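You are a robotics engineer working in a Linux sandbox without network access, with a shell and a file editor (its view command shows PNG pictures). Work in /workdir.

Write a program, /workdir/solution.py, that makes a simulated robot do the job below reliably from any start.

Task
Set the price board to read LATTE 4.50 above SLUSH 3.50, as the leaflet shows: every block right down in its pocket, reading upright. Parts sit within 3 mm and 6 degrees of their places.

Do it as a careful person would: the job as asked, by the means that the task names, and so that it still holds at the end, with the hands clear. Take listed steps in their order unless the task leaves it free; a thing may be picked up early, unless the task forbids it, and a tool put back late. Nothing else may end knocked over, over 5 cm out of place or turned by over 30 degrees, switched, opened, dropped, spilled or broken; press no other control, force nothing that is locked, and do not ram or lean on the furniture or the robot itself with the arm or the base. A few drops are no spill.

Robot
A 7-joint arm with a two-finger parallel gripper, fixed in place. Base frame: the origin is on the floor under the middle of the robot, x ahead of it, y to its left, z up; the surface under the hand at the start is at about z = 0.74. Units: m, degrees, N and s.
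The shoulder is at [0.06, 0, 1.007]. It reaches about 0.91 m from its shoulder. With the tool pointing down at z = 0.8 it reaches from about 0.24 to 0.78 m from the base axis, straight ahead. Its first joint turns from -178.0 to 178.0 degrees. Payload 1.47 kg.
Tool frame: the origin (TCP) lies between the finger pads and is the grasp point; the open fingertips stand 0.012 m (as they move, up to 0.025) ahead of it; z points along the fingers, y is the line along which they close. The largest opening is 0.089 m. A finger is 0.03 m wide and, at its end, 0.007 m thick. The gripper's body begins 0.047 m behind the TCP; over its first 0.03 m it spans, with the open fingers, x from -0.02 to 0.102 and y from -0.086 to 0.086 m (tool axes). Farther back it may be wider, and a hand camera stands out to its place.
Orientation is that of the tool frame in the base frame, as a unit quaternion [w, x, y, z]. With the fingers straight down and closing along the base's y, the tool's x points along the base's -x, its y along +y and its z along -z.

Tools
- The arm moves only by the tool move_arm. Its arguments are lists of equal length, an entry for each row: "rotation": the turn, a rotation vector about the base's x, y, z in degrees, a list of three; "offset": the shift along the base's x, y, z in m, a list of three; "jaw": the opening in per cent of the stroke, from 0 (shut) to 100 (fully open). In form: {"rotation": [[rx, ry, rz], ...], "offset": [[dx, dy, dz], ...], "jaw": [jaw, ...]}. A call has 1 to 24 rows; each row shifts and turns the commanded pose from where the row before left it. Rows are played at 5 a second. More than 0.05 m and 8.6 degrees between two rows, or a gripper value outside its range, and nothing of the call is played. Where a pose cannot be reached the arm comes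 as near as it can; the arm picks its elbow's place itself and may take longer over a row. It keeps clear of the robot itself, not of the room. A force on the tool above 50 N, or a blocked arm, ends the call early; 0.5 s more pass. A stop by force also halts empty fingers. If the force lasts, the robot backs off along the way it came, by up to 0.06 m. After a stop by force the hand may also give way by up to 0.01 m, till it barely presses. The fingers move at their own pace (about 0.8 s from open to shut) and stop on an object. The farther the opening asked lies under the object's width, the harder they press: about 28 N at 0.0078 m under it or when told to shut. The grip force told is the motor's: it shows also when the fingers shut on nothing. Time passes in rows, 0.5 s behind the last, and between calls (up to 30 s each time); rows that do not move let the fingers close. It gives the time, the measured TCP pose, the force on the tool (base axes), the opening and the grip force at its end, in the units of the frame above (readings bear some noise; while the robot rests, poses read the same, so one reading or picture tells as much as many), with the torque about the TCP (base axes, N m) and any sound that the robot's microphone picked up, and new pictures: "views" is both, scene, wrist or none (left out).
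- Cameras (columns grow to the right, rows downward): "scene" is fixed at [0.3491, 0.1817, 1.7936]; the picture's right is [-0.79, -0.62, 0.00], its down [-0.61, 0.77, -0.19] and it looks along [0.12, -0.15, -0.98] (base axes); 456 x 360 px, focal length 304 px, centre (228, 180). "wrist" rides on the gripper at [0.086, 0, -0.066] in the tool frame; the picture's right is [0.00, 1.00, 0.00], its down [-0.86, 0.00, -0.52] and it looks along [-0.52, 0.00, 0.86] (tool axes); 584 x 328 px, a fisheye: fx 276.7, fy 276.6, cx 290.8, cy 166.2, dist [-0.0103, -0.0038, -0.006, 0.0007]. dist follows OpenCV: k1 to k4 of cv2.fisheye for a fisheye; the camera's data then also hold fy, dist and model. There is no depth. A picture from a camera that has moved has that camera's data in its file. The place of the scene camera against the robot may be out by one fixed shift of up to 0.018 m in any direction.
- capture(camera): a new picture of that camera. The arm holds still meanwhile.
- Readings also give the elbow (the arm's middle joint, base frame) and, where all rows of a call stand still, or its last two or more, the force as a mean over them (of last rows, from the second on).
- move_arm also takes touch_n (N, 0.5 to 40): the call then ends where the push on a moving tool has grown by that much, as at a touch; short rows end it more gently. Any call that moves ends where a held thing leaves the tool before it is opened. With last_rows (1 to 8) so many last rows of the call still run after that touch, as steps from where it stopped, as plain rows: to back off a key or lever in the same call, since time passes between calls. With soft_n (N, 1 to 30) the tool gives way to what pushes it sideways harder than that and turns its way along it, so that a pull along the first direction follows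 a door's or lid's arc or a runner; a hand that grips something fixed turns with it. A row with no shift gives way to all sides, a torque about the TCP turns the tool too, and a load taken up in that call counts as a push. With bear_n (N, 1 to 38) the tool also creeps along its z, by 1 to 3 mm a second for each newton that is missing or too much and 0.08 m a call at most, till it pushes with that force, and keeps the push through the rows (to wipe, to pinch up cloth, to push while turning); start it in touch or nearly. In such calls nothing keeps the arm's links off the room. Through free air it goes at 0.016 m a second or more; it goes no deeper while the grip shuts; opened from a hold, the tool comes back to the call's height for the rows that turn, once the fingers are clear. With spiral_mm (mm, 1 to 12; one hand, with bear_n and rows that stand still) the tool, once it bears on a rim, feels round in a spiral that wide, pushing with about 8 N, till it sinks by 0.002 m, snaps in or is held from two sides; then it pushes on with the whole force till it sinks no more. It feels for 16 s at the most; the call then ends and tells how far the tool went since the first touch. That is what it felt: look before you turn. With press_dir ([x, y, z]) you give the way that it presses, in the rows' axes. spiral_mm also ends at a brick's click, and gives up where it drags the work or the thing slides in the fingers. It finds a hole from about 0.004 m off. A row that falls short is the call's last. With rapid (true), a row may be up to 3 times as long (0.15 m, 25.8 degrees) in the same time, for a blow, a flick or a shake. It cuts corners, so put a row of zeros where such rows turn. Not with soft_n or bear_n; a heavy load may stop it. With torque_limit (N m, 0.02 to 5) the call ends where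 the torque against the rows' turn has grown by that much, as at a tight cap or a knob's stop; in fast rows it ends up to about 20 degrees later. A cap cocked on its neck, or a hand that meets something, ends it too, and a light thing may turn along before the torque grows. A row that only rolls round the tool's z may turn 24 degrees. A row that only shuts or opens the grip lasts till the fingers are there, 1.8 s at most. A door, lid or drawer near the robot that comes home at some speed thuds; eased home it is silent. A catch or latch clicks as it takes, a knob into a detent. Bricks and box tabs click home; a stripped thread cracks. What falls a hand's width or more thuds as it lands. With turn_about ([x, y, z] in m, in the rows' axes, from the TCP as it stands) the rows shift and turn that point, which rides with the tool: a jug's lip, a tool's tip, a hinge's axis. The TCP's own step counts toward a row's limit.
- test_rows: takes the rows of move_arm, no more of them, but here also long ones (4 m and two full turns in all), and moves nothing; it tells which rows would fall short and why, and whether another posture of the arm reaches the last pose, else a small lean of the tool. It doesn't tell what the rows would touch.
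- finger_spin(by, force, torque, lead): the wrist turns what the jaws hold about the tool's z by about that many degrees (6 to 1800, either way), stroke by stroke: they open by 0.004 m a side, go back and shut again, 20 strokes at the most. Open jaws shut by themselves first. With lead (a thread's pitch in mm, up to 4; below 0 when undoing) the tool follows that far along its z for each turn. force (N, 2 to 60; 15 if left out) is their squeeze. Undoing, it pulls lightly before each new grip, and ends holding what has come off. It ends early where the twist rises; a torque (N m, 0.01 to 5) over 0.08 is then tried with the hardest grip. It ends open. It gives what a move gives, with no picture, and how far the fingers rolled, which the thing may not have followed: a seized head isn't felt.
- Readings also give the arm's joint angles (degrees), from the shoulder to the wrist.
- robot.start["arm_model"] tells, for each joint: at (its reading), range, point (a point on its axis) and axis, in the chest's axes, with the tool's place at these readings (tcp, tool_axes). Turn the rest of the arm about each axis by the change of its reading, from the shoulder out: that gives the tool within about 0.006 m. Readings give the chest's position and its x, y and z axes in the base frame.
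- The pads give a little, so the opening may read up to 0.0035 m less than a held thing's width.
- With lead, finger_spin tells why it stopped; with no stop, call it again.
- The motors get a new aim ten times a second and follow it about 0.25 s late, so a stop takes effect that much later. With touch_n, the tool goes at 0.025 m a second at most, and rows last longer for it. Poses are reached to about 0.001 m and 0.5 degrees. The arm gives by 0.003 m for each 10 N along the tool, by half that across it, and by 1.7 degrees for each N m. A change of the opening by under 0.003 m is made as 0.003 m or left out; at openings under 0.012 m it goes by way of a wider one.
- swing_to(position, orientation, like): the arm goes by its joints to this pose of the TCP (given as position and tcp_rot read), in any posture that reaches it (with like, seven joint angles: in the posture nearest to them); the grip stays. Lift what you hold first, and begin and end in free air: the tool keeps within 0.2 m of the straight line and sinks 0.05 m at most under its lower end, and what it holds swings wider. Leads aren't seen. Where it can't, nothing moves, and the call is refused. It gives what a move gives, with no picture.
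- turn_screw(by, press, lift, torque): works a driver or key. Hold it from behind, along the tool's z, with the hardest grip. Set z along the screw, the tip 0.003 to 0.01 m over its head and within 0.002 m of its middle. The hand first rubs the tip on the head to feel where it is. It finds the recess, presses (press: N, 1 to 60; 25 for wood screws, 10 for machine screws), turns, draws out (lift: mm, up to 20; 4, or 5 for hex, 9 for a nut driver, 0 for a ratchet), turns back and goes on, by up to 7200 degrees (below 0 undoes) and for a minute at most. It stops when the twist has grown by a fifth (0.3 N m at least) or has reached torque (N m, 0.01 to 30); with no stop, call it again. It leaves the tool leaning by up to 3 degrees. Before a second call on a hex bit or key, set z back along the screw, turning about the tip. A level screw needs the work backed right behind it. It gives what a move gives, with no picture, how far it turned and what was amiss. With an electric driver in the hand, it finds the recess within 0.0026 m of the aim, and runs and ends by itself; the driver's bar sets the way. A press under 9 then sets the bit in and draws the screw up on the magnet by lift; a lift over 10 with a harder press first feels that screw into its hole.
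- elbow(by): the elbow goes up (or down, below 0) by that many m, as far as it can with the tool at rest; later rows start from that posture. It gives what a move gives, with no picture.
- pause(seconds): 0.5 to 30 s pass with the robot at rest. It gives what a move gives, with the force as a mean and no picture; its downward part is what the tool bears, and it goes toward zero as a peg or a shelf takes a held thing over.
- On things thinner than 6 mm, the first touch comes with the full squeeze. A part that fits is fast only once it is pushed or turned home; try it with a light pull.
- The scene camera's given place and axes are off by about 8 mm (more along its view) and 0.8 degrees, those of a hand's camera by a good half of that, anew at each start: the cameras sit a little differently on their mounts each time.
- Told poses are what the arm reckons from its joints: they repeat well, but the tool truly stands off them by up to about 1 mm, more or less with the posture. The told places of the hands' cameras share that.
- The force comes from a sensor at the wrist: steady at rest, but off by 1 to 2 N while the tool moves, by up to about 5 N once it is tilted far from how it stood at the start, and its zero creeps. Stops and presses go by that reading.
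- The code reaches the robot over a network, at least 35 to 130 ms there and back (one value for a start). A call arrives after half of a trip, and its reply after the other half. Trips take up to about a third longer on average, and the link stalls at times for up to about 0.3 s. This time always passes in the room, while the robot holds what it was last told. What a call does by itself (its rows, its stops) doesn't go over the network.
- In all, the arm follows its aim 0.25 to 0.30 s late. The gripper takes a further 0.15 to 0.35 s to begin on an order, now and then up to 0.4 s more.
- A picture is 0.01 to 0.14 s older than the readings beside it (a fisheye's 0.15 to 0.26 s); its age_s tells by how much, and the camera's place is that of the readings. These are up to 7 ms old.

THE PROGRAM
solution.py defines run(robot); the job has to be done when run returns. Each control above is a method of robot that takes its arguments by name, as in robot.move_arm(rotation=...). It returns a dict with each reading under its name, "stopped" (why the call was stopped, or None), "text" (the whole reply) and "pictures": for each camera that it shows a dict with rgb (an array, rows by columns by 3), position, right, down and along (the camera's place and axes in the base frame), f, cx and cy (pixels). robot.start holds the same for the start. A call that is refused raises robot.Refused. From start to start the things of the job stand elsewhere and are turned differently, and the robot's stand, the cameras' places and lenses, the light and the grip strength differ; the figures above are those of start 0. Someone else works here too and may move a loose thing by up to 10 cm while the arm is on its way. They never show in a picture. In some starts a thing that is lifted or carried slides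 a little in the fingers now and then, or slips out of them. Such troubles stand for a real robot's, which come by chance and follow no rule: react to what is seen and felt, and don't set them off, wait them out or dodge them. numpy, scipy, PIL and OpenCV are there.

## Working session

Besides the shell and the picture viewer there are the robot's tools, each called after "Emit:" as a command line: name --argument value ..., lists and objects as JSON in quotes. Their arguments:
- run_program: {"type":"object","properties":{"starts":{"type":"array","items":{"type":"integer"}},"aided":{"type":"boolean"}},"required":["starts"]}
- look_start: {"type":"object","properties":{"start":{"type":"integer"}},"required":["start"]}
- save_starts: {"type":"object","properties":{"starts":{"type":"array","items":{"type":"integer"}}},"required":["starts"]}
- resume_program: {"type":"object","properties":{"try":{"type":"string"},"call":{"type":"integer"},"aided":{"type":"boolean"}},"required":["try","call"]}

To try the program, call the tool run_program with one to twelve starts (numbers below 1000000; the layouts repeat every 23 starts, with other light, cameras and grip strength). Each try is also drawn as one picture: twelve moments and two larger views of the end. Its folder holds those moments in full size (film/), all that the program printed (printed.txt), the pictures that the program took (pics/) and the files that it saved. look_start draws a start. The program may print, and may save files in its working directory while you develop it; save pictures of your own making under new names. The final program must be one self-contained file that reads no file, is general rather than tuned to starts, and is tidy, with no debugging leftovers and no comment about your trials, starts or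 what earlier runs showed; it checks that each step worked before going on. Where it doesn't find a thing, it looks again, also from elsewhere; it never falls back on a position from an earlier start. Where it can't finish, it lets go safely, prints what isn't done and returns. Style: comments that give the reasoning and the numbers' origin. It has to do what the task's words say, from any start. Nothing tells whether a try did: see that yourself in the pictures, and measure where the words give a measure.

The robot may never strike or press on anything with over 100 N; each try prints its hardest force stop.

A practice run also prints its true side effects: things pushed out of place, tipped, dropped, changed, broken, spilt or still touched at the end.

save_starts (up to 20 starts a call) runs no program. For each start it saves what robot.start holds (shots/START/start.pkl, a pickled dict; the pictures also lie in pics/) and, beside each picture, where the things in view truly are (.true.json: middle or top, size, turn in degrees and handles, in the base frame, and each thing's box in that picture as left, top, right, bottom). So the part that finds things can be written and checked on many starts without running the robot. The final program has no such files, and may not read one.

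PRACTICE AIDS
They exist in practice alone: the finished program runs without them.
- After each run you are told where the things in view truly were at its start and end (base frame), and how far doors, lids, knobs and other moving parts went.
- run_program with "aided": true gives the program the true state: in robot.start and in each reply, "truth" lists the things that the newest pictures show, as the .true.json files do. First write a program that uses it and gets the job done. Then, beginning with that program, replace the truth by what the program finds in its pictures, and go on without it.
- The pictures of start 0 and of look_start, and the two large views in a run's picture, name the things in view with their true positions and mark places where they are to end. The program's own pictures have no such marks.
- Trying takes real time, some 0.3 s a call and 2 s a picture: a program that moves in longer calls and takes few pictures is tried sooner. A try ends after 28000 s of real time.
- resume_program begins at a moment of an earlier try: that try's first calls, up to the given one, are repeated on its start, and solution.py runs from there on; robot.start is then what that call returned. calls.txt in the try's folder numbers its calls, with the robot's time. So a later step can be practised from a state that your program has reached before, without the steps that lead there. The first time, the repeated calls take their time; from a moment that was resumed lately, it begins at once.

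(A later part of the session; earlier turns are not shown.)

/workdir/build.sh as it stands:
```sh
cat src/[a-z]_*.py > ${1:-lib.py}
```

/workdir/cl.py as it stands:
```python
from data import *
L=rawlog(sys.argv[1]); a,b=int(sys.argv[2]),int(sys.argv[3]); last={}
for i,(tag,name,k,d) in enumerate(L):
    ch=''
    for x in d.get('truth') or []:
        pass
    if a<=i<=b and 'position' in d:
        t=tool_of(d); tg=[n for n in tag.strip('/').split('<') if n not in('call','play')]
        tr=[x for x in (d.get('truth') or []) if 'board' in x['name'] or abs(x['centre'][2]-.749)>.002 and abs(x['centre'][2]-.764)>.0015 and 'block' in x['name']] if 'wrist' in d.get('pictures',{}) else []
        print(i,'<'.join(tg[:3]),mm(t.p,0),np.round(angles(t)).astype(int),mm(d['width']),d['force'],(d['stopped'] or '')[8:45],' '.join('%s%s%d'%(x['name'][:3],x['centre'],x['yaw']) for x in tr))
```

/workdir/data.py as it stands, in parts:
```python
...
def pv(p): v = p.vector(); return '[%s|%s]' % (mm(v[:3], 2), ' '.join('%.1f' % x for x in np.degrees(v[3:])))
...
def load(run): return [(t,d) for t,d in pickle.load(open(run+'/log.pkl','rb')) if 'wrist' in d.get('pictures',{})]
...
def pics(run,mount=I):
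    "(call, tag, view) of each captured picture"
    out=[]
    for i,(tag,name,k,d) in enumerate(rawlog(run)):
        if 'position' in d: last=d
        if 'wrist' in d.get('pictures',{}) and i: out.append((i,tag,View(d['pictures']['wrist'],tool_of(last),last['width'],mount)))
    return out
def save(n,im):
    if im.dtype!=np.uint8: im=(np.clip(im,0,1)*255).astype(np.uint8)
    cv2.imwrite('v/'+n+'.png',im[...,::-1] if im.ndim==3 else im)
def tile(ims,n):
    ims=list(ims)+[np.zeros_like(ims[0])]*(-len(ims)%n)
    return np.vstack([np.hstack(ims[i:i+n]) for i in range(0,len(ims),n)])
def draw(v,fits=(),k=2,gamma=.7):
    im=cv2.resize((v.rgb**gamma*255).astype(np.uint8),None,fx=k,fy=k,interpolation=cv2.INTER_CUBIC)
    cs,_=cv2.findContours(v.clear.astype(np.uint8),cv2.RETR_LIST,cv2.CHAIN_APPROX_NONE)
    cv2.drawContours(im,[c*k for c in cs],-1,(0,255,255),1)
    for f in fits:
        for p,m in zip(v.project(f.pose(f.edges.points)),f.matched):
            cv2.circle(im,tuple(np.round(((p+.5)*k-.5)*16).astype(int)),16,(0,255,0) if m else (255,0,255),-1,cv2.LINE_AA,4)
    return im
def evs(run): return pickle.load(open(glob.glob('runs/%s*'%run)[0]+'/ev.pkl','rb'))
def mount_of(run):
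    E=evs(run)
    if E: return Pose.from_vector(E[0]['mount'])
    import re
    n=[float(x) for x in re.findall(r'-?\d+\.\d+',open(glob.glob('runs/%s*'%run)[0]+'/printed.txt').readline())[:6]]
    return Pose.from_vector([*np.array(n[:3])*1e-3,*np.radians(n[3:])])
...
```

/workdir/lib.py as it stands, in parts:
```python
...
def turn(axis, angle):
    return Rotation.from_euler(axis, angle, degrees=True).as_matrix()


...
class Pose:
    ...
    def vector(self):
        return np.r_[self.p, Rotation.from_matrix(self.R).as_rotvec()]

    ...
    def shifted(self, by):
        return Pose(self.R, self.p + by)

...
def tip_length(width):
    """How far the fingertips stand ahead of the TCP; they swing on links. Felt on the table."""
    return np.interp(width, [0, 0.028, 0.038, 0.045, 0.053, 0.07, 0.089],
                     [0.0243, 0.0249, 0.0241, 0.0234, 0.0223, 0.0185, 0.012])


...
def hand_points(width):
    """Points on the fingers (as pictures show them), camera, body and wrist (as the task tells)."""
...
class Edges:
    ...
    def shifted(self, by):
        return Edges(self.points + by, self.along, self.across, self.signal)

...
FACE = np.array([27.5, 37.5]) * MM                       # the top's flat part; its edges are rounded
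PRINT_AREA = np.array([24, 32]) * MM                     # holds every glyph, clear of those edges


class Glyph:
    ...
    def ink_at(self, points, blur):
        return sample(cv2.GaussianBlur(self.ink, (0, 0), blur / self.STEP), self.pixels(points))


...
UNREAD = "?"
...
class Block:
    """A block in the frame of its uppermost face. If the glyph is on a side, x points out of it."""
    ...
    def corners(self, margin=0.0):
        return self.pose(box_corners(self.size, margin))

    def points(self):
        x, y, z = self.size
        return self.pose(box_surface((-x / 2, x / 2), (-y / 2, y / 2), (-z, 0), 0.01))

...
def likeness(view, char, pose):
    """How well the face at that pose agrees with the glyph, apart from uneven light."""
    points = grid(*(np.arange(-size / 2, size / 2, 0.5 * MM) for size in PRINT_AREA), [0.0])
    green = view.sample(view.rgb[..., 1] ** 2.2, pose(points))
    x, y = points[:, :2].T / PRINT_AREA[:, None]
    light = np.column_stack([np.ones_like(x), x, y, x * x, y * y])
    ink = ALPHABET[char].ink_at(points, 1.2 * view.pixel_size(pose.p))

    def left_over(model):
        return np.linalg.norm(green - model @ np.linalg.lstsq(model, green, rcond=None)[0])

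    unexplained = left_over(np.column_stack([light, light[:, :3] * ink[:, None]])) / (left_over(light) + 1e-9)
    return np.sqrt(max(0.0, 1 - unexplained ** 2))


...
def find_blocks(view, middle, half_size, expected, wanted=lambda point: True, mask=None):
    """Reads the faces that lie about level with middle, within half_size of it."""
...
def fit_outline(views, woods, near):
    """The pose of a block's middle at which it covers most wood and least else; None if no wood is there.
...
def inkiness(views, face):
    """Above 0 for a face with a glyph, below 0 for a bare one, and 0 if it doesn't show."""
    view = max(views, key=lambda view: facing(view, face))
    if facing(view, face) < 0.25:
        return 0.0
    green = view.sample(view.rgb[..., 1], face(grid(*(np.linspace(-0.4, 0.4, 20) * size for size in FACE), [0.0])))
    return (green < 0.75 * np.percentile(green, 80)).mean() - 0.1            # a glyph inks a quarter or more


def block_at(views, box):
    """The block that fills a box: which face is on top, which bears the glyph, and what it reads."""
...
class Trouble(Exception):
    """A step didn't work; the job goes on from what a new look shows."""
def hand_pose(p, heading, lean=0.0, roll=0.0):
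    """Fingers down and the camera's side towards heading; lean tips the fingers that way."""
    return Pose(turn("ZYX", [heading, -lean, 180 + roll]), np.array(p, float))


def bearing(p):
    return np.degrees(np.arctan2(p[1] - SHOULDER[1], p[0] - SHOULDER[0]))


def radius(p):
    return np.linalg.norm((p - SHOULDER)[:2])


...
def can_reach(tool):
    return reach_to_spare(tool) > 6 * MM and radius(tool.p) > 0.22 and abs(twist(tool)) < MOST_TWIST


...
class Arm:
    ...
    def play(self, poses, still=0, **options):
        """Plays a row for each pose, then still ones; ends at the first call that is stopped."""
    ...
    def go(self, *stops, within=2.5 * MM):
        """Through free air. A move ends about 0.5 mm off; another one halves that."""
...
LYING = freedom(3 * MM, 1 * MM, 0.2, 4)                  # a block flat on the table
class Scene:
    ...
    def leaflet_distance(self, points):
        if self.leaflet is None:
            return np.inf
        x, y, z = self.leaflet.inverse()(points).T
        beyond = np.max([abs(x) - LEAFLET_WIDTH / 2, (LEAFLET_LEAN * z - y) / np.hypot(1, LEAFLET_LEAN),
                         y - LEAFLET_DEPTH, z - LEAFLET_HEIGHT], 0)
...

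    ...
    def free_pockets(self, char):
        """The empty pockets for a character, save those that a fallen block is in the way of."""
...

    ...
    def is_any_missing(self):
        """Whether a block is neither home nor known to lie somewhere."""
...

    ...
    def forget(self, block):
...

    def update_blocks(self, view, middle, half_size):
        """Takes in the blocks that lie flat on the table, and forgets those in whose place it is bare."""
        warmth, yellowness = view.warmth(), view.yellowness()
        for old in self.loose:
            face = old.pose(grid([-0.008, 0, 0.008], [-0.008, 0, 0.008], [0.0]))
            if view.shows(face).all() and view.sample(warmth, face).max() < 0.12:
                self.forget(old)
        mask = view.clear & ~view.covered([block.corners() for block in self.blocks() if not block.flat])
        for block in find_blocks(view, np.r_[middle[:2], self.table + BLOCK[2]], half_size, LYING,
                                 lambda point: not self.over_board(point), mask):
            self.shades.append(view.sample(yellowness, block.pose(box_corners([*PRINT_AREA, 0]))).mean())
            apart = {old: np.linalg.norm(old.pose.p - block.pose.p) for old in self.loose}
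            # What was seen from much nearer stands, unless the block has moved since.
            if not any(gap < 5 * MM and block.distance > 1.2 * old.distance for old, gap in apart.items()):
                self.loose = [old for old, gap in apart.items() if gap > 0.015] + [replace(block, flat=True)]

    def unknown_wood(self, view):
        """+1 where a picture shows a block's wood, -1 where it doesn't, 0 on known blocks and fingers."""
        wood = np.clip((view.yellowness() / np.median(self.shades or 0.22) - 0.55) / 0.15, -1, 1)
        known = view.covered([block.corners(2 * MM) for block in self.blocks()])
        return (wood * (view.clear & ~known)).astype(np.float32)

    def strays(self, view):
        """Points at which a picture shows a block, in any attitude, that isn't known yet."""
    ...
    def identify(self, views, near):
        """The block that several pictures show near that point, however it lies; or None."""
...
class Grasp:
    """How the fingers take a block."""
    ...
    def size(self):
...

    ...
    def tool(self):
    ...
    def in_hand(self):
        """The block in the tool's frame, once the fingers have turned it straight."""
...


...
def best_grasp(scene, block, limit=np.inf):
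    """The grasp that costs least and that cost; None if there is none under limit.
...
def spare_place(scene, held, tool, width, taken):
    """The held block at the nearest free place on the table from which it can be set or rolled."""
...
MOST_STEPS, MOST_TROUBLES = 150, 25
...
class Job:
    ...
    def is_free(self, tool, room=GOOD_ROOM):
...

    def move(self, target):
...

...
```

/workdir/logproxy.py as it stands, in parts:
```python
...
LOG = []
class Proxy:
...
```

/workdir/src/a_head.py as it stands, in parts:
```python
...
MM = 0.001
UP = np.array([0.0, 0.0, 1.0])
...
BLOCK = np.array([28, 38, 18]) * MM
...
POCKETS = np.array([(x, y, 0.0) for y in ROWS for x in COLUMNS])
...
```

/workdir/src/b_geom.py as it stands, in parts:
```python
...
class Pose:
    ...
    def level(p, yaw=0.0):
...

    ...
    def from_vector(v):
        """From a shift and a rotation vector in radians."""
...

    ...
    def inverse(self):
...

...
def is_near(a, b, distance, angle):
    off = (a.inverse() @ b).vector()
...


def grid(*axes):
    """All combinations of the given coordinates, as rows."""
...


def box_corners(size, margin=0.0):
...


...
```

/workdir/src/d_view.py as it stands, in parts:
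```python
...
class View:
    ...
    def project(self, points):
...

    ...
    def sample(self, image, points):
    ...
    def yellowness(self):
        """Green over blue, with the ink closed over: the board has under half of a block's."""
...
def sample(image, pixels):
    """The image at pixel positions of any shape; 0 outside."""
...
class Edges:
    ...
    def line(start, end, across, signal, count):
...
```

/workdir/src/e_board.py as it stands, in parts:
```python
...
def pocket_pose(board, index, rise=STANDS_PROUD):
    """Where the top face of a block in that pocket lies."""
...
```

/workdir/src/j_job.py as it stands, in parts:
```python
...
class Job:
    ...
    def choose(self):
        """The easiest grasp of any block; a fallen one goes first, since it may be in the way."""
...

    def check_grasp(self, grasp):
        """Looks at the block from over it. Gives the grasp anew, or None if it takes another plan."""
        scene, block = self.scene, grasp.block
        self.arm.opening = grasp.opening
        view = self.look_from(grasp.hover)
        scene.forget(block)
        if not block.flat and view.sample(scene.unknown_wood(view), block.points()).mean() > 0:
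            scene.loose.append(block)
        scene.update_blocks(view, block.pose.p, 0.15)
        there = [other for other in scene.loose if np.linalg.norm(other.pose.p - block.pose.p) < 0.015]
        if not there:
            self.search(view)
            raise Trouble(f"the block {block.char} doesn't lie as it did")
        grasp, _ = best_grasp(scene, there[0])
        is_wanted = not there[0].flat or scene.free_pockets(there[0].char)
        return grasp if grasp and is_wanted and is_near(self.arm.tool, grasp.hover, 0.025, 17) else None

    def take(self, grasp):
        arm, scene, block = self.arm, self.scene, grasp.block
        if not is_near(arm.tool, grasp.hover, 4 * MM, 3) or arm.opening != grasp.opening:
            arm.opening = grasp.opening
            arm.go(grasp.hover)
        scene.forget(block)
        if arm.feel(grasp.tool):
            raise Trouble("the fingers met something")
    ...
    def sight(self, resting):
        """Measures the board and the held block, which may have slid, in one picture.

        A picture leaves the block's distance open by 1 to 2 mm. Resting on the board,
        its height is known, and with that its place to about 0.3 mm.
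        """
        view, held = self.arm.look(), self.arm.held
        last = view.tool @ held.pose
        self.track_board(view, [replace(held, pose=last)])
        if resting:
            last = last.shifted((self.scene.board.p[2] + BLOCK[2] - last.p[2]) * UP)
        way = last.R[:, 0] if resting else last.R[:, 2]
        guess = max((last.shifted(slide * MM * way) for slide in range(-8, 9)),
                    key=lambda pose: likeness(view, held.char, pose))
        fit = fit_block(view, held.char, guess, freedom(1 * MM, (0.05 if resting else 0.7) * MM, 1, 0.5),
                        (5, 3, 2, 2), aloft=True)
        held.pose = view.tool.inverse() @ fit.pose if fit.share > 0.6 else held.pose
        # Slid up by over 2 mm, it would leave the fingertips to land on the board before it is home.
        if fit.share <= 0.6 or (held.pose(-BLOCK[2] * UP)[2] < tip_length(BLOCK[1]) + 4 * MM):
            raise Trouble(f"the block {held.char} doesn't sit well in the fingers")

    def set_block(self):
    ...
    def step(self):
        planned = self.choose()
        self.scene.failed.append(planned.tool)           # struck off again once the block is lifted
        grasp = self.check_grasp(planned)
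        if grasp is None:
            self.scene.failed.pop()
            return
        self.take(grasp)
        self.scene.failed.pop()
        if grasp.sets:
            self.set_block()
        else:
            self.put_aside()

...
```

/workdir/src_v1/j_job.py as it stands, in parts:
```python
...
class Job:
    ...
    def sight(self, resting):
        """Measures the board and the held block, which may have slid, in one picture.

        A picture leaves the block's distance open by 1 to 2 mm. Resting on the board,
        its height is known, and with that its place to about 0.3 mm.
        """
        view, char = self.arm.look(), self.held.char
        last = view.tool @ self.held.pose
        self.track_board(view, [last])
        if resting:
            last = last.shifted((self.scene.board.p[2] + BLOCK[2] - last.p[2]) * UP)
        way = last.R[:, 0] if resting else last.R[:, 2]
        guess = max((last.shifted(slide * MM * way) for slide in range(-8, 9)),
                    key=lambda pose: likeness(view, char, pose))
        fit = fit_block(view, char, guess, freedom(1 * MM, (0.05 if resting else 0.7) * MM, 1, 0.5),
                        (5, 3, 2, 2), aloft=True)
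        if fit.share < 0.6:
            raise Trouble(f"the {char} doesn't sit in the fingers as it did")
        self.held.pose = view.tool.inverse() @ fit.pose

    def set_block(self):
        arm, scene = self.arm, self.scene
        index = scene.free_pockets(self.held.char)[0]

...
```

```bash
cd /workdir && python - <<'E'
def sub(f,a,b):
    s=open(f).read(); assert a in s,(f,a); open(f,'w').write(s.replace(a,b,1))
sub('src/j_job.py','''        held.pose = view.tool.inverse() @ fit.pose if fit.share > 0.6 else held.pose
        # Slid up by over 2 mm, it would leave the fingertips to land on the board before it is home.
        if fit.share <= 0.6 or (held.pose(-BLOCK[2] * UP)[2] < tip_length(BLOCK[1]) + 4 * MM):
            raise Trouble(f"the block {held.char} doesn't sit well in the fingers")
''','''        if fit.share < 0.6:
            raise Trouble(f"the block {held.char} can't be made out in the fingers")
        held.pose = view.tool.inverse() @ fit.pose
        # It has to stand out past the fingertips by more than the mouth is deep.
        if held.pose(-BLOCK[2] * UP)[2] < tip_length(BLOCK[1]) + 3 * MM:
            raise Trouble(f"the block {held.char} has slid up in the fingers")
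''')
E
sh build.sh; cat > t6.py <<'E'
from data import *
import json,time
def scene_of(i):
    T={tuple(x['centre']):x for c in('scene','wrist') for x in json.load(open(f'shots/{i}/pics/000_{c}.true.json'))['things']}
    s=Scene()
    for x in T.values():
        if 'board' in x['name']: s.board=Pose.level(np.add(x['centre'],[0,0,.011]),x['yaw'])
        elif 'block' in x['name']: s.loose.append(Block('L',Pose.level(np.add(x['centre'],[0,0,.009]),x['yaw']),flat=True))
        elif 'leaflet' in x['name']: s.leaflet=Pose.level([*x['centre'][:2],.74],x['yaw'])@Pose.level([0,-.0965,0])
    return s
if __name__=='__main__':
  for i in range(23):
    s=scene_of(i); out=[]; t0=time.time(); n=0
    # can the margin be reached?
    g=Grasp(block=s.loose[0]); ih=g.in_hand(); bad=0
    for k in range(16):
        for q in (0,2):
            ih=Grasp(quarter=q,block=s.loose[0]).in_hand()
            t=pocket_pose(s.board,k,.043)@Pose.level([0,.024*np.sign(POCKETS[k,1]),0])@ih.pose.inverse()
            bad+=not(can_reach(t) and min(s.leaflet_distance(t(hand_points(.038))),1)>.005)
    # a place for rolling?
    b=Block(UNREAD,Pose.level([.5,0,.768],0),(.018,.038,.028)); r=Grasp(lean=-30,block=b)
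    try: p1=spare_place(s,Grasp(block=b).in_hand(),r.tool,.038,[]); p2=spare_place(s,r.in_hand(),r.tool,.038,[]); out.append('roll(%.2f %.2f)'%(radius(p1.pose.p),radius(p2.pose.p)))
    except Trouble: out.append('NOROLL')
    while s.loose:
        best=None; lim=np.inf
        for b in s.loose:
            g,lim=best_grasp(s,b,lim); best=g or best
        g=best
        if not g: out.append('STUCK%d'%len(s.loose)); break
        s.forget(g.block)
        if g.sets: out.append('.' if lim==0 else '%.0f'%lim)
        else:
            try: pl=spare_place(s,g.in_hand(),g.tool,g.size,[]); d='%.2f'%np.linalg.norm(pl.pose.p-g.block.pose.p)
            except Trouble: d='NONE'
            out.append('[q%d l%d s%d k%d o%d %s]'%(g.quarter,g.lean,g.shift*1e3,g.skew,g.overlap*1e3,d))
        s.filled.add(n); n+=1
    print(i,bad,'L' if s.leaflet else '-',''.join(out),'%.0fs'%(time.time()-t0))
E
python t6.py; cat > t13.py <<'E'
from data import *
import time
run='014_start1'; P={i:v for i,t,v in pics(run,mount_of(run))}; E=evs(run)
def wire(v,b,k=3,r=(70,55)):
    im=draw(v,[],k=k,gamma=.8); c=b.corners()
    for i in range(8):
        for j in range(i):
            if bin(i^j).count('1')==1: cv2.line(im,*[tuple(np.round((v.project(c[n])+.5)*k-.5).astype(int)) for n in(i,j)],(0,255,0) if i&j&1 else (255,0,255),1,cv2.LINE_AA)
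    u=np.round(v.project(b.pose.p)).astype(int); im=np.pad(im,((600,600),(600,600),(0,0)))
    return im[600+(u[1]-r[1])*k:600+(u[1]+r[1])*k,600+(u[0]-r[0])*k:600+(u[0]+r[0])*k]
if __name__=='__main__':
    s=Scene(); s.table=E[0]['table']; s.board=Pose.from_vector([e for e in E if e['call']<71][-1]['board']); s.filled={1,5}
    for i in(71,73): s.update_blocks(P[i],P[i].camera.p,.36)
    print(len(s.loose),np.median(s.shades)); t0=time.time(); print([np.round(s.strays(P[i]),3) for i in (71,73)],time.time()-t0)
    V=[P[i] for i in(71,75,78)]; near=s.strays(P[73])[0]; t0=time.time()
    b=s.identify(V,near); print(b.char,pv(b.pose),b.pose.tilt,time.time()-t0); ims=[wire(v,b) for v in V]
    box=fit_outline(V,[s.unknown_wood(v) for v in V],near); b=block_at(V,box); print(b.char,pv(b.pose),b.pose.tilt,pv(box),box.tilt,time.time()-t0); ims+=[wire(v,b) for v in V]
    s.board=Pose.level([.588,.177,.7613],-74.4); print([np.round(s.strays(P[i]),3) for i in (95,97)])
    V=[P[i] for i in(95,97,113)]; near=np.array([.465,.24,.765])
    box=fit_outline(V,[s.unknown_wood(v) for v in V],near); b=block_at(V,box); print(b.char,pv(b.pose),b.pose.tilt,b.size); ims+=[wire(v,b) for v in V]
    save('a',tile(ims,3))
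E
python t13.py
```

```text
0 0 - roll(0.40 0.40)..........0[q1 l10 s0 k0 o9 0.05][q2 l10 s0 k0 o9 0.06][q2 l20 s0 k0 o9 0.10][q3 l20 s0 k0 o9 0.10] 0s
1 0 - roll(0.40 0.40)........0.[q1 l10 s0 k0 o9 0.05][q1 l10 s0 k0 o9 0.14][q1 l20 s0 k0 o9 0.15][q2 l40 s0 k0 o9 0.15][q2 l50 s0 k0 o9 0.16] 1s
2 0 - roll(0.40 0.40)..............[q1 l10 s0 k0 o9 0.05] 0s
3 0 - roll(0.36 0.36)............[q2 l10 s0 k0 o9 0.12][q2 l10 s0 k0 o9 0.05][q3 l40 s0 k0 o9 0.17] 1s
4 0 - roll(0.36 0.36).............[q1 l10 s0 k0 o9 0.07][q1 l10 s0 k0 o9 0.05] 0s
5 0 - roll(0.40 0.40)............[q1 l10 s0 k0 o9 0.10][q2 l10 s0 k0 o9 0.06][q2 l30 s0 k0 o9 0.13] 0s
6 0 - roll(0.44 0.44)..........[q1 l10 s0 k0 o9 0.08][q1 l10 s0 k0 o9 0.09][q1 l20 s0 k0 o9 0.14][q2 l20 s0 k0 o9 0.11][q3 l50 s0 k-12 o9 0.20] 1s
7 0 - roll(0.36 0.36).............[q1 l10 s0 k0 o9 0.05][q2 l20 s0 k0 o9 0.09] 0s
8 0 - roll(0.36 0.36)............1.[q1 l10 s0 k0 o9 0.05] 1s
9 0 - roll(0.52 0.52).............[q1 l10 s0 k0 o9 0.05][q2 l20 s0 k0 o9 0.10] 0s
10 0 - roll(0.56 0.36)............... 0s
11 0 - roll(0.36 0.36).............1[q2 l20 s0 k0 o9 0.09] 0s
12 0 - roll(0.36 0.36).............[q1 l10 s0 k0 o9 0.04][q3 l10 s0 k0 o9 0.06] 0s
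13 0 - roll(0.44 0.40)............[q2 l10 s0 k0 o9 0.08][q1 l10 s0 k0 o9 0.08][q2 l50 s0 k0 o9 0.17] 0s
14 0 - roll(0.56 0.56)..............[q3 l20 s0 k0 o9 0.11] 0s
15 0 - roll(0.52 0.56)............[q1 l10 s0 k0 o9 0.08][q2 l10 s0 k0 o9 0.07][q3 l40 s0 k0 o9 0.16] 0s
16 0 - roll(0.36 0.40).........[q1 l10 s0 k0 o9 0.07][q2 l10 s0 k0 o9 0.07][q1 l10 s0 k0 o9 0.05][q0 l10 s0 k0 o9 0.12][q1 l20 s0 k0 o9 0.13][q2 l40 s0 k0 o9 0.12] 1s
17 0 - roll(0.36 0.36)..............[q3 l20 s0 k0 o9 0.11] 0s
18 0 - roll(0.40 0.40)...........1[q1 l10 s0 k0 o9 0.09][q1 l20 s0 k0 o9 0.10][q3 l40 s0 k0 o9 0.17] 0s
19 0 - roll(0.48 0.36)...........0[q3 l10 s0 k0 o9 0.06][q2 l20 s0 k0 o9 0.10][q2 l20 s0 k0 o9 0.09] 0s
20 0 - roll(0.48 0.36)............[q2 l10 s0 k0 o9 0.08][q2 l40 s0 k0 o9 0.14][q3 l50 s0 k0 o9 0.15] 1s
21 0 - roll(0.36 0.36)............[q1 l10 s0 k0 o9 0.06][q1 l20 s0 k0 o9 0.08][q3 l20 s0 k0 o9 0.08] 1s
22 0 - roll(0.36 0.36)............... 0s
8 0.16315779
[array([[0.628, 0.266, 0.778],
       [0.626, 0.266, 0.764],
       [0.668, 0.541, 0.764],
       [0.734, 0.307, 0.764]]), array([[ 0.629,  0.266,  0.778],
       [ 0.628,  0.269,  0.764],
       [ 0.657,  0.09 ,  0.764],
       [ 0.72 ,  0.475,  0.764],
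       [ 0.725, -0.103,  0.764],
       [ 0.729,  0.393,  0.764],
       [ 0.723,  0.305,  0.764]])] 0.12433028221130371
T [628.57 266.21 779.20|-6.5 11.2 -90.9] 11.674403265772053 0.04468989372253418
T [628.46 266.10 778.57|-4.0 11.9 -91.4] 11.213615222611306 [626.93 266.08 770.29|0.3 15.5 -91.8] 13.872393113806234 0.5700862407684326
[array([[0.46 , 0.233, 0.764],
       [0.549, 0.182, 0.764],
       [0.559, 0.143, 0.764]]), array([[ 0.461,  0.233,  0.764],
       [ 0.63 ,  0.074,  0.764],
       [ 0.658,  0.095,  0.764],
       [ 0.73 ,  0.393,  0.764],
       [ 0.72 ,  0.473,  0.764],
       [ 0.725, -0.104,  0.764],
       [ 0.725,  0.305,  0.764]])]
? [457.47 232.17 763.33|3.2 11.3 28.1] 11.638352831599411 (np.float64(0.018000000000000002), np.float64(0.038), np.float64(0.028))
```

View /workdir/v/a.png

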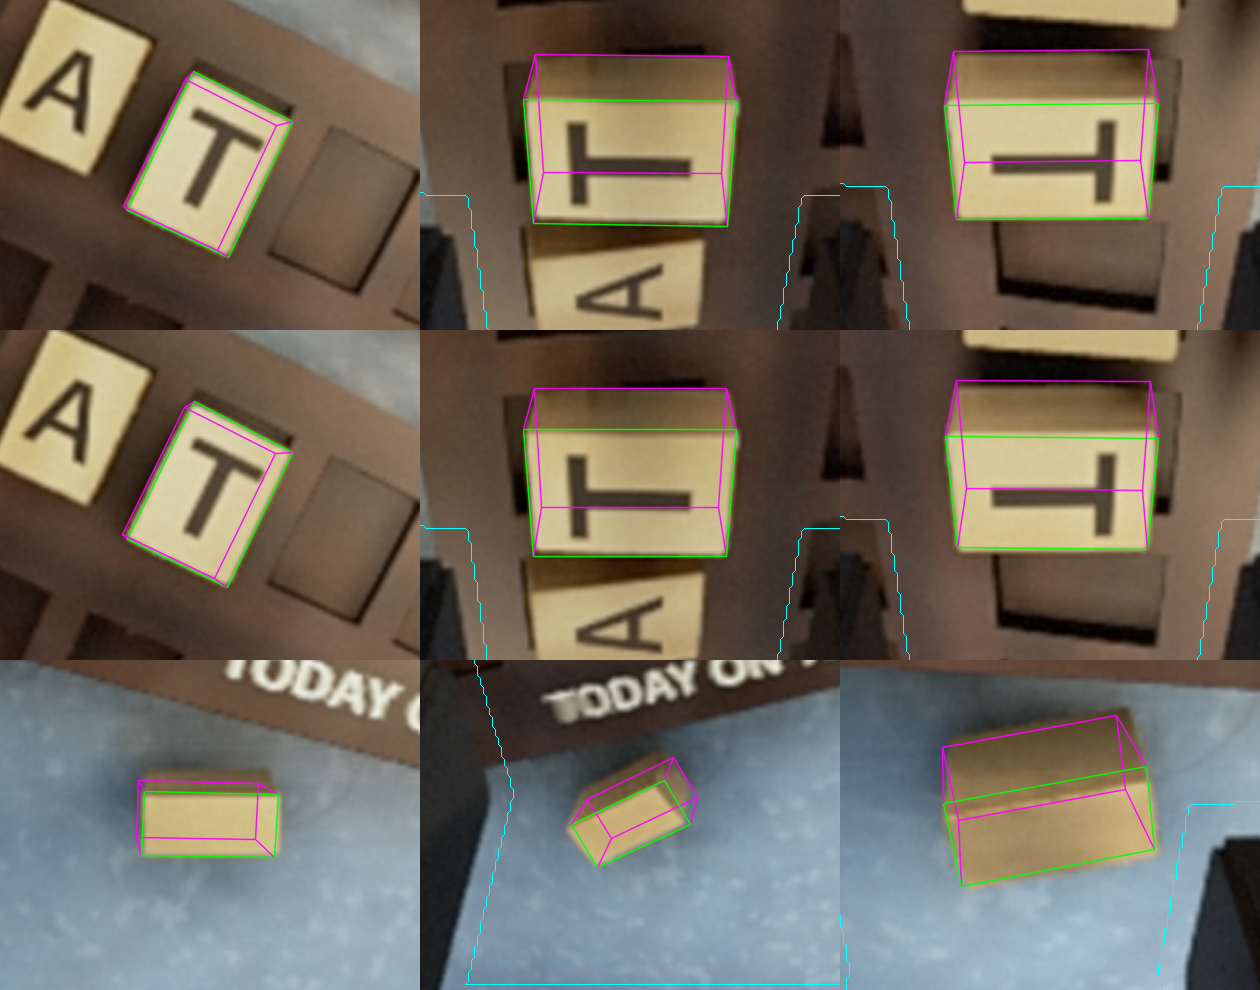

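```bash
cd /workdir && python - <<'E'
from data import *
import json
print({x['name'] for i in range(23) for c in('scene','wrist') for x in json.load(open(f'shots/{i}/pics/000_{c}.true.json'))['things']})
for run in('014_start1','014_start6','011_start0'):
    try: P=pics(run,mount_of(run))
    except Exception as e: print(e); continue
    out=[]
    for i,t,v in P[:40]:
        y=v.yellowness()
        for b in find_blocks(v,np.r_[v.camera.p[:2],.758],.3,LYING):
            p=b.pose(grid(np.linspace(-.011,.011,6),np.linspace(-.015,.015,8),[0.])); s=v.sample(y,p)
            out.append((b.distance,np.median(s),np.percentile(s,80),v.sample(y,b.pose(box_corners([*PRINT_AREA,0]))).mean(),b.char.isdigit()))
    o=np.array(out)
    for lo,hi in((0,.15),(.15,.22),(.22,.3),(.3,.5)):
        for dg in(0,1):
            k=(o[:,0]>lo)&(o[:,0]<=hi)&(o[:,4]==dg)
            if k.any(): print(run,lo,dg,k.sum(),np.round(np.median(o[k,1:4],0),3),np.round(o[k,2].min(),3))
E
```

```text
{'letter block', 'price board', 'number block'}
014_start1 0 1 1 [0.23  0.254 0.226] 0.254
014_start1 0.15 0 10 [0.214 0.224 0.214] 0.193
014_start1 0.15 1 14 [0.253 0.271 0.241] 0.235
014_start1 0.22 0 12 [0.21  0.229 0.2  ] 0.186
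014_start1 0.22 1 19 [0.217 0.233 0.201] 0.184
014_start1 0.3 0 62 [0.199 0.211 0.158] 0.153
014_start1 0.3 1 32 [0.222 0.235 0.182] 0.181
014_start6 0 0 2 [0.201 0.226 0.221] 0.213
014_start6 0.15 0 13 [0.224 0.231 0.201] 0.156
014_start6 0.15 1 14 [0.208 0.227 0.212] 0.209
014_start6 0.22 0 13 [0.212 0.223 0.18 ] 0.177
014_start6 0.22 1 31 [0.209 0.223 0.199] 0.177
014_start6 0.3 0 40 [0.194 0.204 0.151] 0.15
014_start6 0.3 1 20 [0.211 0.224 0.168] 0.175
[Errno 2] No such file or directory: 'runs/011_start0/ev.pkl'
```

```bash
cd /workdir && python - <<'E'
def sub(f,a,b):
    s=open(f).read(); assert a in s,(f,a); open(f,'w').write(s.replace(a,b,1))
sub('src/h_scene.py','view.sample(yellowness, block.pose(box_corners([*PRINT_AREA, 0]))).mean()','np.median(view.sample(yellowness, block.pose(PRINT_POINTS)))')
sub('src/h_scene.py','self.shades or 0.22','self.shades or 0.21')
sub('src/f_blocks.py','''holds every glyph, clear of those edges
''','''holds every glyph, clear of those edges
PRINT_POINTS = grid(*(np.arange(-size / 2, size / 2, 0.5 * MM) for size in PRINT_AREA), [0.0])
''')
sub('src/f_blocks.py','''    points = grid(*(np.arange(-size / 2, size / 2, 0.5 * MM) for size in PRINT_AREA), [0.0])
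    green = view.sample(view.rgb[..., 1] ** 2.2, pose(points))
    x, y = points[:, :2].T / PRINT_AREA[:, None]
''','''    green = view.sample(view.rgb[..., 1], pose(PRINT_POINTS)) ** 2.2
    x, y = PRINT_POINTS[:, :2].T / PRINT_AREA[:, None]
''')
sub('src/f_blocks.py','ink_at(points, 1.2 *','ink_at(PRINT_POINTS, 1.2 *')
sub('src/f_fallen.py','face(grid(*(np.linspace(-0.4, 0.4, 20) * size for size in FACE), [0.0]))','face(0.9 * PRINT_POINTS)')
E
cat > devrun.py <<'E'
def mm(v, n=1): return ' '.join('%.*f' % (n, x * 1e3) for x in np.atleast_1d(v))
def pv(p): v = p.vector(); return '[%s|%s]' % (mm(v[:3], 2), ' '.join('%.1f' % x for x in np.degrees(v[3:])))
EV = []
_calibrate = calibrate
def calibrate(*a):
    r = _calibrate(*a); print('misfit %.1f' % r[2].max(), end=' '); return r
class DevJob(Job):
    def ev(self, kind, **k):
        EV.append(dict(kind=kind, call=len(LOG) - 1, board=self.scene.board.vector(), filled=sorted(self.scene.filled), mount=self.arm.mount.vector(), table=self.scene.table, **k))
    def snap(self):
        s = self.scene
        return dict(loose=[(b.char, b.pose.vector(), b.size, b.distance, b.flat) for b in s.loose], shade=np.median(s.shades or .21), leaflet=s.leaflet and s.leaflet.vector())
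    def get_ready(self):
        self.rng = np.random.default_rng(SEED + int(abs(self.arm.tool.p).sum() * 1e4))
        super().get_ready(); s = self.scene; self.ev('ready', **self.snap())
        print('ready', len(LOG), len(s.loose), 'MISSING' if s.is_any_missing() else '', s.leaflet and mm(s.leaflet.p[:2], 0), end=' ')
    def take(self, g):
        self.ev('take', char=g.block.char, pose=g.block.pose.vector(), flat=g.block.flat)
        print('|%d %s' % (len(LOG), g.block.char) + ('' if g.sets else ' roll' if g.rolls else ' q%d l%d s%d k%d o%d' % (g.quarter, g.lean, g.shift * 1e3, g.skew, g.overlap * 1e3)), end=' ')
        super().take(g)
    def sight(self, resting):
        h0 = self.arm.held.pose; super().sight(resting); h = self.arm.held
        self.ev('sight', char=h.char, held=h.pose.vector(), h0=h0.vector(), resting=resting)
        d = (h0.inverse() @ h.pose).vector()
        if abs(d[:3]).max() > 3.5 * MM or abs(d[3:]).max() > .07: print('SLID', pv(h0.inverse() @ h.pose), end=' ')
        if resting: print('.', end='')
    def press(self, index):
        super().press(index); print('P', end='')
    def see_home(self, index):
        ok = super().see_home(index)
        self.ev('home' if ok else 'nothome', index=index); print('' if ok else 'NOTHOME', end=' ')
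        return ok
    def off_seat(self, view, index):
        off = super().off_seat(view, index); self.ev('seat', index=index, off=off and off.vector()); return off
    def study(self, point):
        c = len(LOG); sn = self.snap(); b = super().study(point)
        self.ev('study', first=c, point=point, block=b and (b.char, b.pose.vector(), b.size, b.flat), **sn)
        T = [x for x in self.arm.robot.truth if 'block' in x['name']]
        mid = b.pose([0, 0, -b.size[2] / 2]) if b else point
        x = min(T, key=lambda x: np.linalg.norm(x['centre'] - mid), default=None)
        print('study%d(%s' % (c, b and '%s h%d t%d z%.0f' % (b.char, b.size[2] * 1e3, b.pose.tilt, mid[2] * 1e3)), x and 'true t%d err %s)' % (x['tilt'], mm(mid - x['centre'], 0)), end=' ')
        return b
    def work_loose(self, u):
        c = len(LOG)
        try: super().work_loose(u)
        finally:
            if len(LOG) > c + 1: print('WIGGLE', len(LOG) - c, end=' ')
    def set_block(self):
        r, arm, s = self.rng, self.arm, self.scene
        if r.random() < DROP:
            spot = s.board([r.uniform(-.2, .2), r.uniform(-.1, .1), 0]); spot[2] = s.table + 0.068
            lean = r.choice(LEANS); h = bearing(spot) + r.uniform(-1, 1) * (120 if lean < 30 else 40)
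            t = hand_pose(spot + (lean > 0) * 0.01 * UP, h, lean); way = turn('z', r.uniform(0, 360))[:, 0] * r.choice([0.0, .015, .03])
            if self.is_free(t.shifted(-2 * way)) and self.is_free(t.shifted(2 * way)):
                self.move(t.shifted(-2 * way)); arm.held = None; arm.opening = 0.06
                arm.play([t.shifted(k * way) for k in (-1, 0, 1, 2)], still=2)
                raise Trouble('DROP l%d' % lean)
        super().set_block()
_Job = Job; Job = DevJob; _run = run
def run(robot):
    try: _run(Proxy(robot))
    finally:
        pickle.dump(LOG, open('log.pkl', 'wb')); pickle.dump(EV, open('ev.pkl', 'wb'))
E
cat > mkdev.sh <<'E'
sh build.sh && cat lib.py logproxy.py devrun.py > solution.py && echo "DROP=${1:-0}; LEANS=${2:-[0]}; SEED=${3:-0}; MOST_TROUBLES=${4:-25}; MOST_STEPS=6*MOST_TROUBLES" >> solution.py && python -c "import solution"
E
sh mkdev.sh 0.45 "[0,0,0,45,60]" 1 40; df -h /workdir | tail -1; du -sh runs
```

```text
/dev/vda        252G  2.1G   80G   3% /
605M	runs
```

Emit:
run_program --starts '[0]' --aided true

```text
start 0: the program ran to its end; ended at 569 s after 519 calls; force stops 0; side effects: none; picture: runs/016_start0/film.png
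truly, at the start (base frame, m): price board middle [0.597, 0.089, 0.751], turned -90.0 degrees; letter block middle [0.747, 0.346, 0.749], turned -116.0 degrees; letter block middle [0.525, -0.15, 0.749], turned -114.0 degrees; letter block middle [0.728, -0.229, 0.749], turned 143.0 degrees; letter block middle [0.612, -0.257, 0.749], turned -86.0 degrees; letter block middle [0.64, 0.356, 0.749], turned -72.0 degrees; number block middle [0.595, -0.173, 0.749], turned -86.0 degrees; number block middle [0.752, 0.162, 0.749], turned 151.0 degrees; number block middle [0.715, 0.414, 0.749], turned 141.0 degrees; letter block middle [0.396, -0.145, 0.749], turned -46.0 degrees; letter block middle [0.646, 0.426, 0.749], turned -93.0 degrees; letter block middle [0.748, -0.078, 0.749], turned -11.0 degrees; letter block middle [0.475, 0.366, 0.749], turned -84.0 degrees; letter block middle [0.665, -0.162, 0.749], turned -138.0 degrees; number block middle [0.754, 0.226, 0.749], turned 140.0 degrees; number block middle [0.467, 0.221, 0.749], turned 32.0 degrees
truly, at the end (base frame, m): price board middle [0.597, 0.089, 0.751], turned -90.0 degrees; letter block middle [0.747, 0.346, 0.749], turned -116.0 degrees; letter block middle [0.525, -0.15, 0.749], turned -114.0 degrees; letter block middle [0.728, -0.229, 0.749], turned 143.0 degrees; letter block middle [0.612, -0.257, 0.749], turned -86.0 degrees; letter block middle [0.64, 0.356, 0.749], turned -72.0 degrees; number block middle [0.595, -0.173, 0.749], turned -86.0 degrees; number block middle [0.752, 0.162, 0.749], turned 151.0 degrees; number block middle [0.715, 0.414, 0.749], turned 141.0 degrees; letter block middle [0.396, -0.145, 0.749], turned -46.0 degrees; letter block middle [0.646, 0.426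, 0.749], turned -93.0 degrees; letter block middle [0.748, -0.078, 0.749], turned -11.0 degrees; letter block middle [0.475, 0.366, 0.749], turned -84.0 degrees; letter block middle [0.665, -0.162, 0.749], turned -138.0 degrees; number block middle [0.754, 0.226, 0.749], turned 140.0 degrees; number block middle [0.532, 0.071, 0.771], turned -10.0 degrees
misfit 1.7 ready 27 16  828 28 |29 5 Looking again: DROP l0.
study37(5 h18 t0 z771 true t0 err -1 0 0) Not done: L in row 1, A in row 1, T in row 1, T in row 1, E in row 1, 4 in row 1, 5 in row 1, 0 in row 1, S in row 2, L in row 2, U in row 2, S in row 2, H in row 2, 3 in row 2, 5 in row 2, 0 in row 2
```

```bash
cd /workdir && python cl.py 016_start0 30 60 | cut -c1-170
```

```text
30 grip<take<take 466 220 773 [32  0  0] 38.1 [0.2, -0.1, 0.1]  
31 go<rise<take 466 221 818 [32  0  0] 38.1 [0.0, 0.0, -0.4]  
32 go<move<set_block 533 60 807 [-10   0   0] 38.1 [-0.1, 0.0, -0.1]  
33 set_block<step<work 524 120 807 [-11   0   0] 60.0 [-0.1, -0.1, 0.0]  
34 go<rise<stand_clear 524 120 850 [-11   0   0] 60.0 [0.0, 0.0, 0.0]  
35 go<move<look_from 568 88 913 [ 0 20  0] 88.8 [-0.1, 0.1, -0.1]  
36 look<look_from<take_stock 567 88 912 [ 0 20  0] 88.8 [-0.1, 0.1, -0.1]  pri[0.597, 0.089, 0.751]-90 num[0.532, 0.071, 0.771]-10
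37 go<move<look_from 531 72 854 [-126    0    0] 88.8 [0.0, -0.1, -0.1]  
38 look<look_from<study 531 72 854 [-126    0    0] 88.8 [0.0, -0.1, 0.0]  pri[0.597, 0.089, 0.751]-90 num[0.532, 0.071, 0.771]-10
39 go<move<look_from 531 71 854 [-36   0   0] 88.8 [0.0, 0.1, 0.1]  
40 look<look_from<study 531 71 854 [-36   0   0] 88.8 [0.0, 0.1, 0.0]  pri[0.597, 0.089, 0.751]-90 num[0.532, 0.071, 0.771]-10
41 go<move<look_from 531 71 855 [53  0  0] 88.8 [-0.1, 0.0, 0.1]  
42 look<look_from<study 531 71 855 [53  0  0] 88.8 [0.0, 0.0, 0.0]  pri[0.597, 0.089, 0.751]-90 num[0.532, 0.071, 0.771]-10
43 go<move<look_from 531 71 854 [144   0   0] 88.8 [-0.2, 0.2, 0.0]  
44 look<look_from<study 531 71 854 [144   0   0] 88.8 [-0.1, 0.2, -0.1]  pri[0.597, 0.089, 0.751]-90 num[0.532, 0.071, 0.771]-10
45 go<move<look_from 531 71 840 [-10   0   0] 52.0 [0.1, 0.0, 0.1]  
46 look<look_from<check_grasp 531 71 840 [-10   0   0] 52.0 [0.1, -0.1, 0.1]  pri[0.597, 0.089, 0.751]-90 num[0.532, 0.071, 0.771]-10
47 go<move<look_from 531 71 840 [-10   0   0] 52.0 [0.1, 0.0, 0.0]  
48 look<look_from<check_grasp 531 71 840 [-10   0   0] 52.0 [0.0, 0.1, 0.1]  pri[0.597, 0.089, 0.751]-90 num[0.532, 0.071, 0.771]-10
49 go<move<look_from 531 71 841 [-10   0   0] 52.0 [0.0, 0.0, 0.0]  
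50 look<look_from<check_grasp 531 71 840 [-10   0   0] 52.0 [-0.1, 0.0, 0.0]  pri[0.597, 0.089, 0.751]-90 num[0.532, 0.071, 0.771]-10
51 go<move<look_from 531 71 840 [-11   0   0] 52.0 [-0.1, 0.0, 0.0]  
52 look<look_from<check_grasp 531 71 840 [-11   0   0] 52.0 [0.0, 0.1, 0.0]  pri[0.597, 0.089, 0.751]-90 num[0.532, 0.071, 0.771]-10
53 go<move<look_from 531 70 840 [-10   0   0] 52.0 [0.1, 0.1, -0.1]  
54 look<look_from<check_grasp 531 70 840 [-10   0   0] 52.0 [0.1, 0.0, -0.2]  pri[0.597, 0.089, 0.751]-90 num[0.532, 0.071, 0.771]-10
55 go<move<look_from 531 71 841 [-10   0   0] 52.0 [0.1, -0.1, -0.1]  
56 look<look_from<check_grasp 531 71 841 [-10   0   0] 52.0 [0.1, -0.1, -0.1]  pri[0.597, 0.089, 0.751]-90 num[0.532, 0.071, 0.771]-10
57 go<move<look_from 531 71 840 [-10   0   0] 52.0 [-0.4, -0.4, 0.0]  
58 look<look_from<check_grasp 531 71 840 [-10   0   0] 52.0 [-0.1, 0.0, 0.0]  pri[0.597, 0.089, 0.751]-90 num[0.532, 0.071, 0.771]-10
59 go<move<look_from 531 71 840 [-10   0   0] 52.0 [0.0, -0.1, -0.2]  
60 look<look_from<check_grasp 531 71 840 [-10   0   0] 52.0 [-0.1, -0.1, -0.1]  pri[0.597, 0.089, 0.751]-90 num[0.532, 0.071, 0.771]-10
```

```bash
cd /workdir && python - <<'E'
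def sub(f,a,b):
    s=open(f).read(); assert a in s,(f,a); open(f,'w').write(s.replace(a,b,1))
f='src/j_job.py'
sub(f,'''    def check_grasp(self, grasp):
        """Looks at the block from over it. Gives the grasp anew, or None if it takes another plan."""
''','''    def look_at(self, grasp):
        """The block, as it shows from over the grasp."""
''')
sub(f,'''        grasp, _ = best_grasp(scene, there[0])
        is_wanted = not there[0].flat or scene.free_pockets(there[0].char)
        return grasp if grasp and is_wanted and is_near(self.arm.tool, grasp.hover, 0.025, 17) else None

    def take(self, grasp):
        arm, scene, block = self.arm, self.scene, grasp.block
        if not is_near(arm.tool, grasp.hover, 4 * MM, 3) or arm.opening != grasp.opening:
            arm.opening = grasp.opening
            arm.go(grasp.hover)
        scene.forget(block)
''','''        return there[0]

    def approach(self, grasp):
        """Plans the grasp anew from a close look, and goes over it. None if the block has to wait."""
        arm, scene = self.arm, self.scene
        for _ in range(2):
            block = self.look_at(grasp)
            grasp, _ = best_grasp(scene, block)
            if grasp is None or (block.flat and not scene.free_pockets(block.char)):
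                return None
            if is_near(arm.tool, grasp.hover, 0.025, 17):
                break
        if not is_near(arm.tool, grasp.hover, 4 * MM, 3) or arm.opening != grasp.opening:
            arm.opening = grasp.opening
            self.move(grasp.hover)
        return grasp

    def take(self, grasp):
        arm, block = self.arm, grasp.block
        self.scene.forget(block)
''')
sub(f,'''        planned = self.choose()
        self.scene.failed.append(planned.tool)           # struck off again once the block is lifted
        grasp = self.check_grasp(planned)
        if grasp is None:
            self.scene.failed.pop()
            return
        self.take(grasp)
        self.scene.failed.pop()
        if grasp.sets:
''','''        grasp = self.choose()
        try:
            grasp = self.approach(grasp)
            if grasp is None:
                return
            self.take(grasp)
        except Trouble:
            self.scene.failed.append(grasp.tool)
            raise
        if grasp.sets:
''')
E
sh mkdev.sh 0.45 "[0,0,0,45,60]" 1 40
```

```text
(no output)
```

Emit:
run_program --starts '[0]' --aided true

```text
start 0: the program ran to its end; ended at 894 s after 514 calls; force stops 0; side effects: none; picture: runs/017_start0/film.png
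truly, at the start (base frame, m): price board middle [0.597, 0.089, 0.751], turned -90.0 degrees; letter block middle [0.747, 0.346, 0.749], turned -116.0 degrees; letter block middle [0.525, -0.15, 0.749], turned -114.0 degrees; letter block middle [0.728, -0.229, 0.749], turned 143.0 degrees; letter block middle [0.612, -0.257, 0.749], turned -86.0 degrees; letter block middle [0.64, 0.356, 0.749], turned -72.0 degrees; number block middle [0.595, -0.173, 0.749], turned -86.0 degrees; number block middle [0.752, 0.162, 0.749], turned 151.0 degrees; number block middle [0.715, 0.414, 0.749], turned 141.0 degrees; letter block middle [0.396, -0.145, 0.749], turned -46.0 degrees; letter block middle [0.646, 0.426, 0.749], turned -93.0 degrees; letter block middle [0.748, -0.078, 0.749], turned -11.0 degrees; letter block middle [0.475, 0.366, 0.749], turned -84.0 degrees; letter block middle [0.665, -0.162, 0.749], turned -138.0 degrees; number block middle [0.754, 0.226, 0.749], turned 140.0 degrees; number block middle [0.467, 0.221, 0.749], turned 32.0 degrees
truly, at the end (base frame, m): price board middle [0.597, 0.089, 0.751], turned -90.0 degrees; letter block middle [0.747, 0.346, 0.749], turned -116.0 degrees; letter block middle [0.525, -0.15, 0.749], turned -114.0 degrees; letter block middle [0.728, -0.229, 0.749], turned 143.0 degrees; letter block middle [0.387, 0.351, 0.749], turned 138.0 degrees; letter block middle [0.64, 0.356, 0.749], turned -72.0 degrees; number block middle [0.597, -0.164, 0.749], turned 163.0 degrees; number block middle [0.772, 0.167, 0.749], turned 172.0 degrees; number block middle [0.715, 0.414, 0.749], turned 141.0 degrees; letter block middle [0.467, 0.173, 0.749], turned 23.0 degrees; letter block middle [0.646, 0.426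, 0.749], turned -93.0 degrees; letter block middle [0.748, -0.078, 0.749], turned -11.0 degrees; letter block middle [0.762, 0.116, 0.749], turned 58.0 degrees; letter block middle [0.665, -0.162, 0.749], turned -138.0 degrees; number block middle [0.754, 0.226, 0.749], turned 140.0 degrees; number block middle [0.453, 0.077, 0.749], turned -79.0 degrees
oking again: DROP l45.
study47(5 h18 t0 z771 true t0 err -0 -0 0) study55(S h18 t0 z771 true t0 err -1 -0 0) |66 5 q1 l0 s0 k0 o9 |77 S q0 l0 s0 k0 o9 |88 T Looking again: DROP l60.
study96(? h38 t22 z778 true t90 err 0 -2 1) |107 ? q1 l0 s0 k0 o9 study118(? h38 t0 z759 true t90 err -1 -1 -0) Looking again: the block ? doesn't lie as it did.
study132(? h38 t0 z759 true t90 err -2 -1 -0) Looking again: the block ? doesn't lie as it did.
study146(? h38 t0 z759 true t90 err -1 -1 -0) |157 ? q0 l0 s0 k0 o9 study166(? h38 t0 z759 true t90 err -1 -1 -0) Looking again: the block ? doesn't lie as it did.
study181(? h38 t0 z759 true t90 err -1 -1 -0) Looking again: the block ? doesn't lie as it did.
study195(? h38 t0 z759 true t90 err -1 -1 -0) |206 ? q0 l0 s0 k0 o9 study215(? h38 t0 z759 true t90 err -1 0 -0) Looking again: the block ? doesn't lie as it did.
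study230(? h38 t0 z759 true t90 err -0 0 -0) Looking again: the block ? doesn't lie as it did.
study243(? h38 t0 z759 true t90 err -1 0 -0) |253 ? q0 l0 s0 k0 o9 study264(? h38 t0 z759 true t90 err -2 -1 -0) |275 ? roll Looking again: a pose is out of reach.
Looking again: a pose is out of reach.
Looking again: a pose is out of reach.
Looking again: a pose is out of reach.
Looking again: a pose is out of reach.
Looking again: a pose is out of reach.
|327 4 Looking again: a pose is out of reach.
Looking again: a pose is out of reach.
|348 S Looking again: a pose is out of reach.
Looking again: a pose is out of reach.
|369 S Looking again: DROP l45.
Looking again: a pose is out of reach.
Looking again: a pose is out of reach.
Looking again: a pose is out of reach.
Looking again: a pose is out of reach.
Looking again: a pose is out of reach.
Looking again: a pose is out of reach.
Looking again: a pose is out of reach.
Looking again: a pose is out of reach.
Looking again: a pose is out of reach.
Looking again: a pose is out of reach.
Looking again: a pose is out of reach.
Looking again: a pose is out of reach.
Looking again: a pose is out of reach.
Looking again: a pose is out of reach.
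Looking again: a pose is out of reach.
Looking again: a pose is out of reach.
Looking again: a pose is out of reach.
Looking again: a pose is out of reach.
Looking again: a pose is out of reach.
Looking again: a pose is out of reach.
Not done: L in row 1, A in row 1, T in row 1, T in row 1, E in row 1, 4 in row 1, 5 in row 1, 0 in row 1, S in row 2, L in row 2, U in row 2, S in row 2, H in row 2, 3 in row 2, 5 in row 2, 0 in row 2
```

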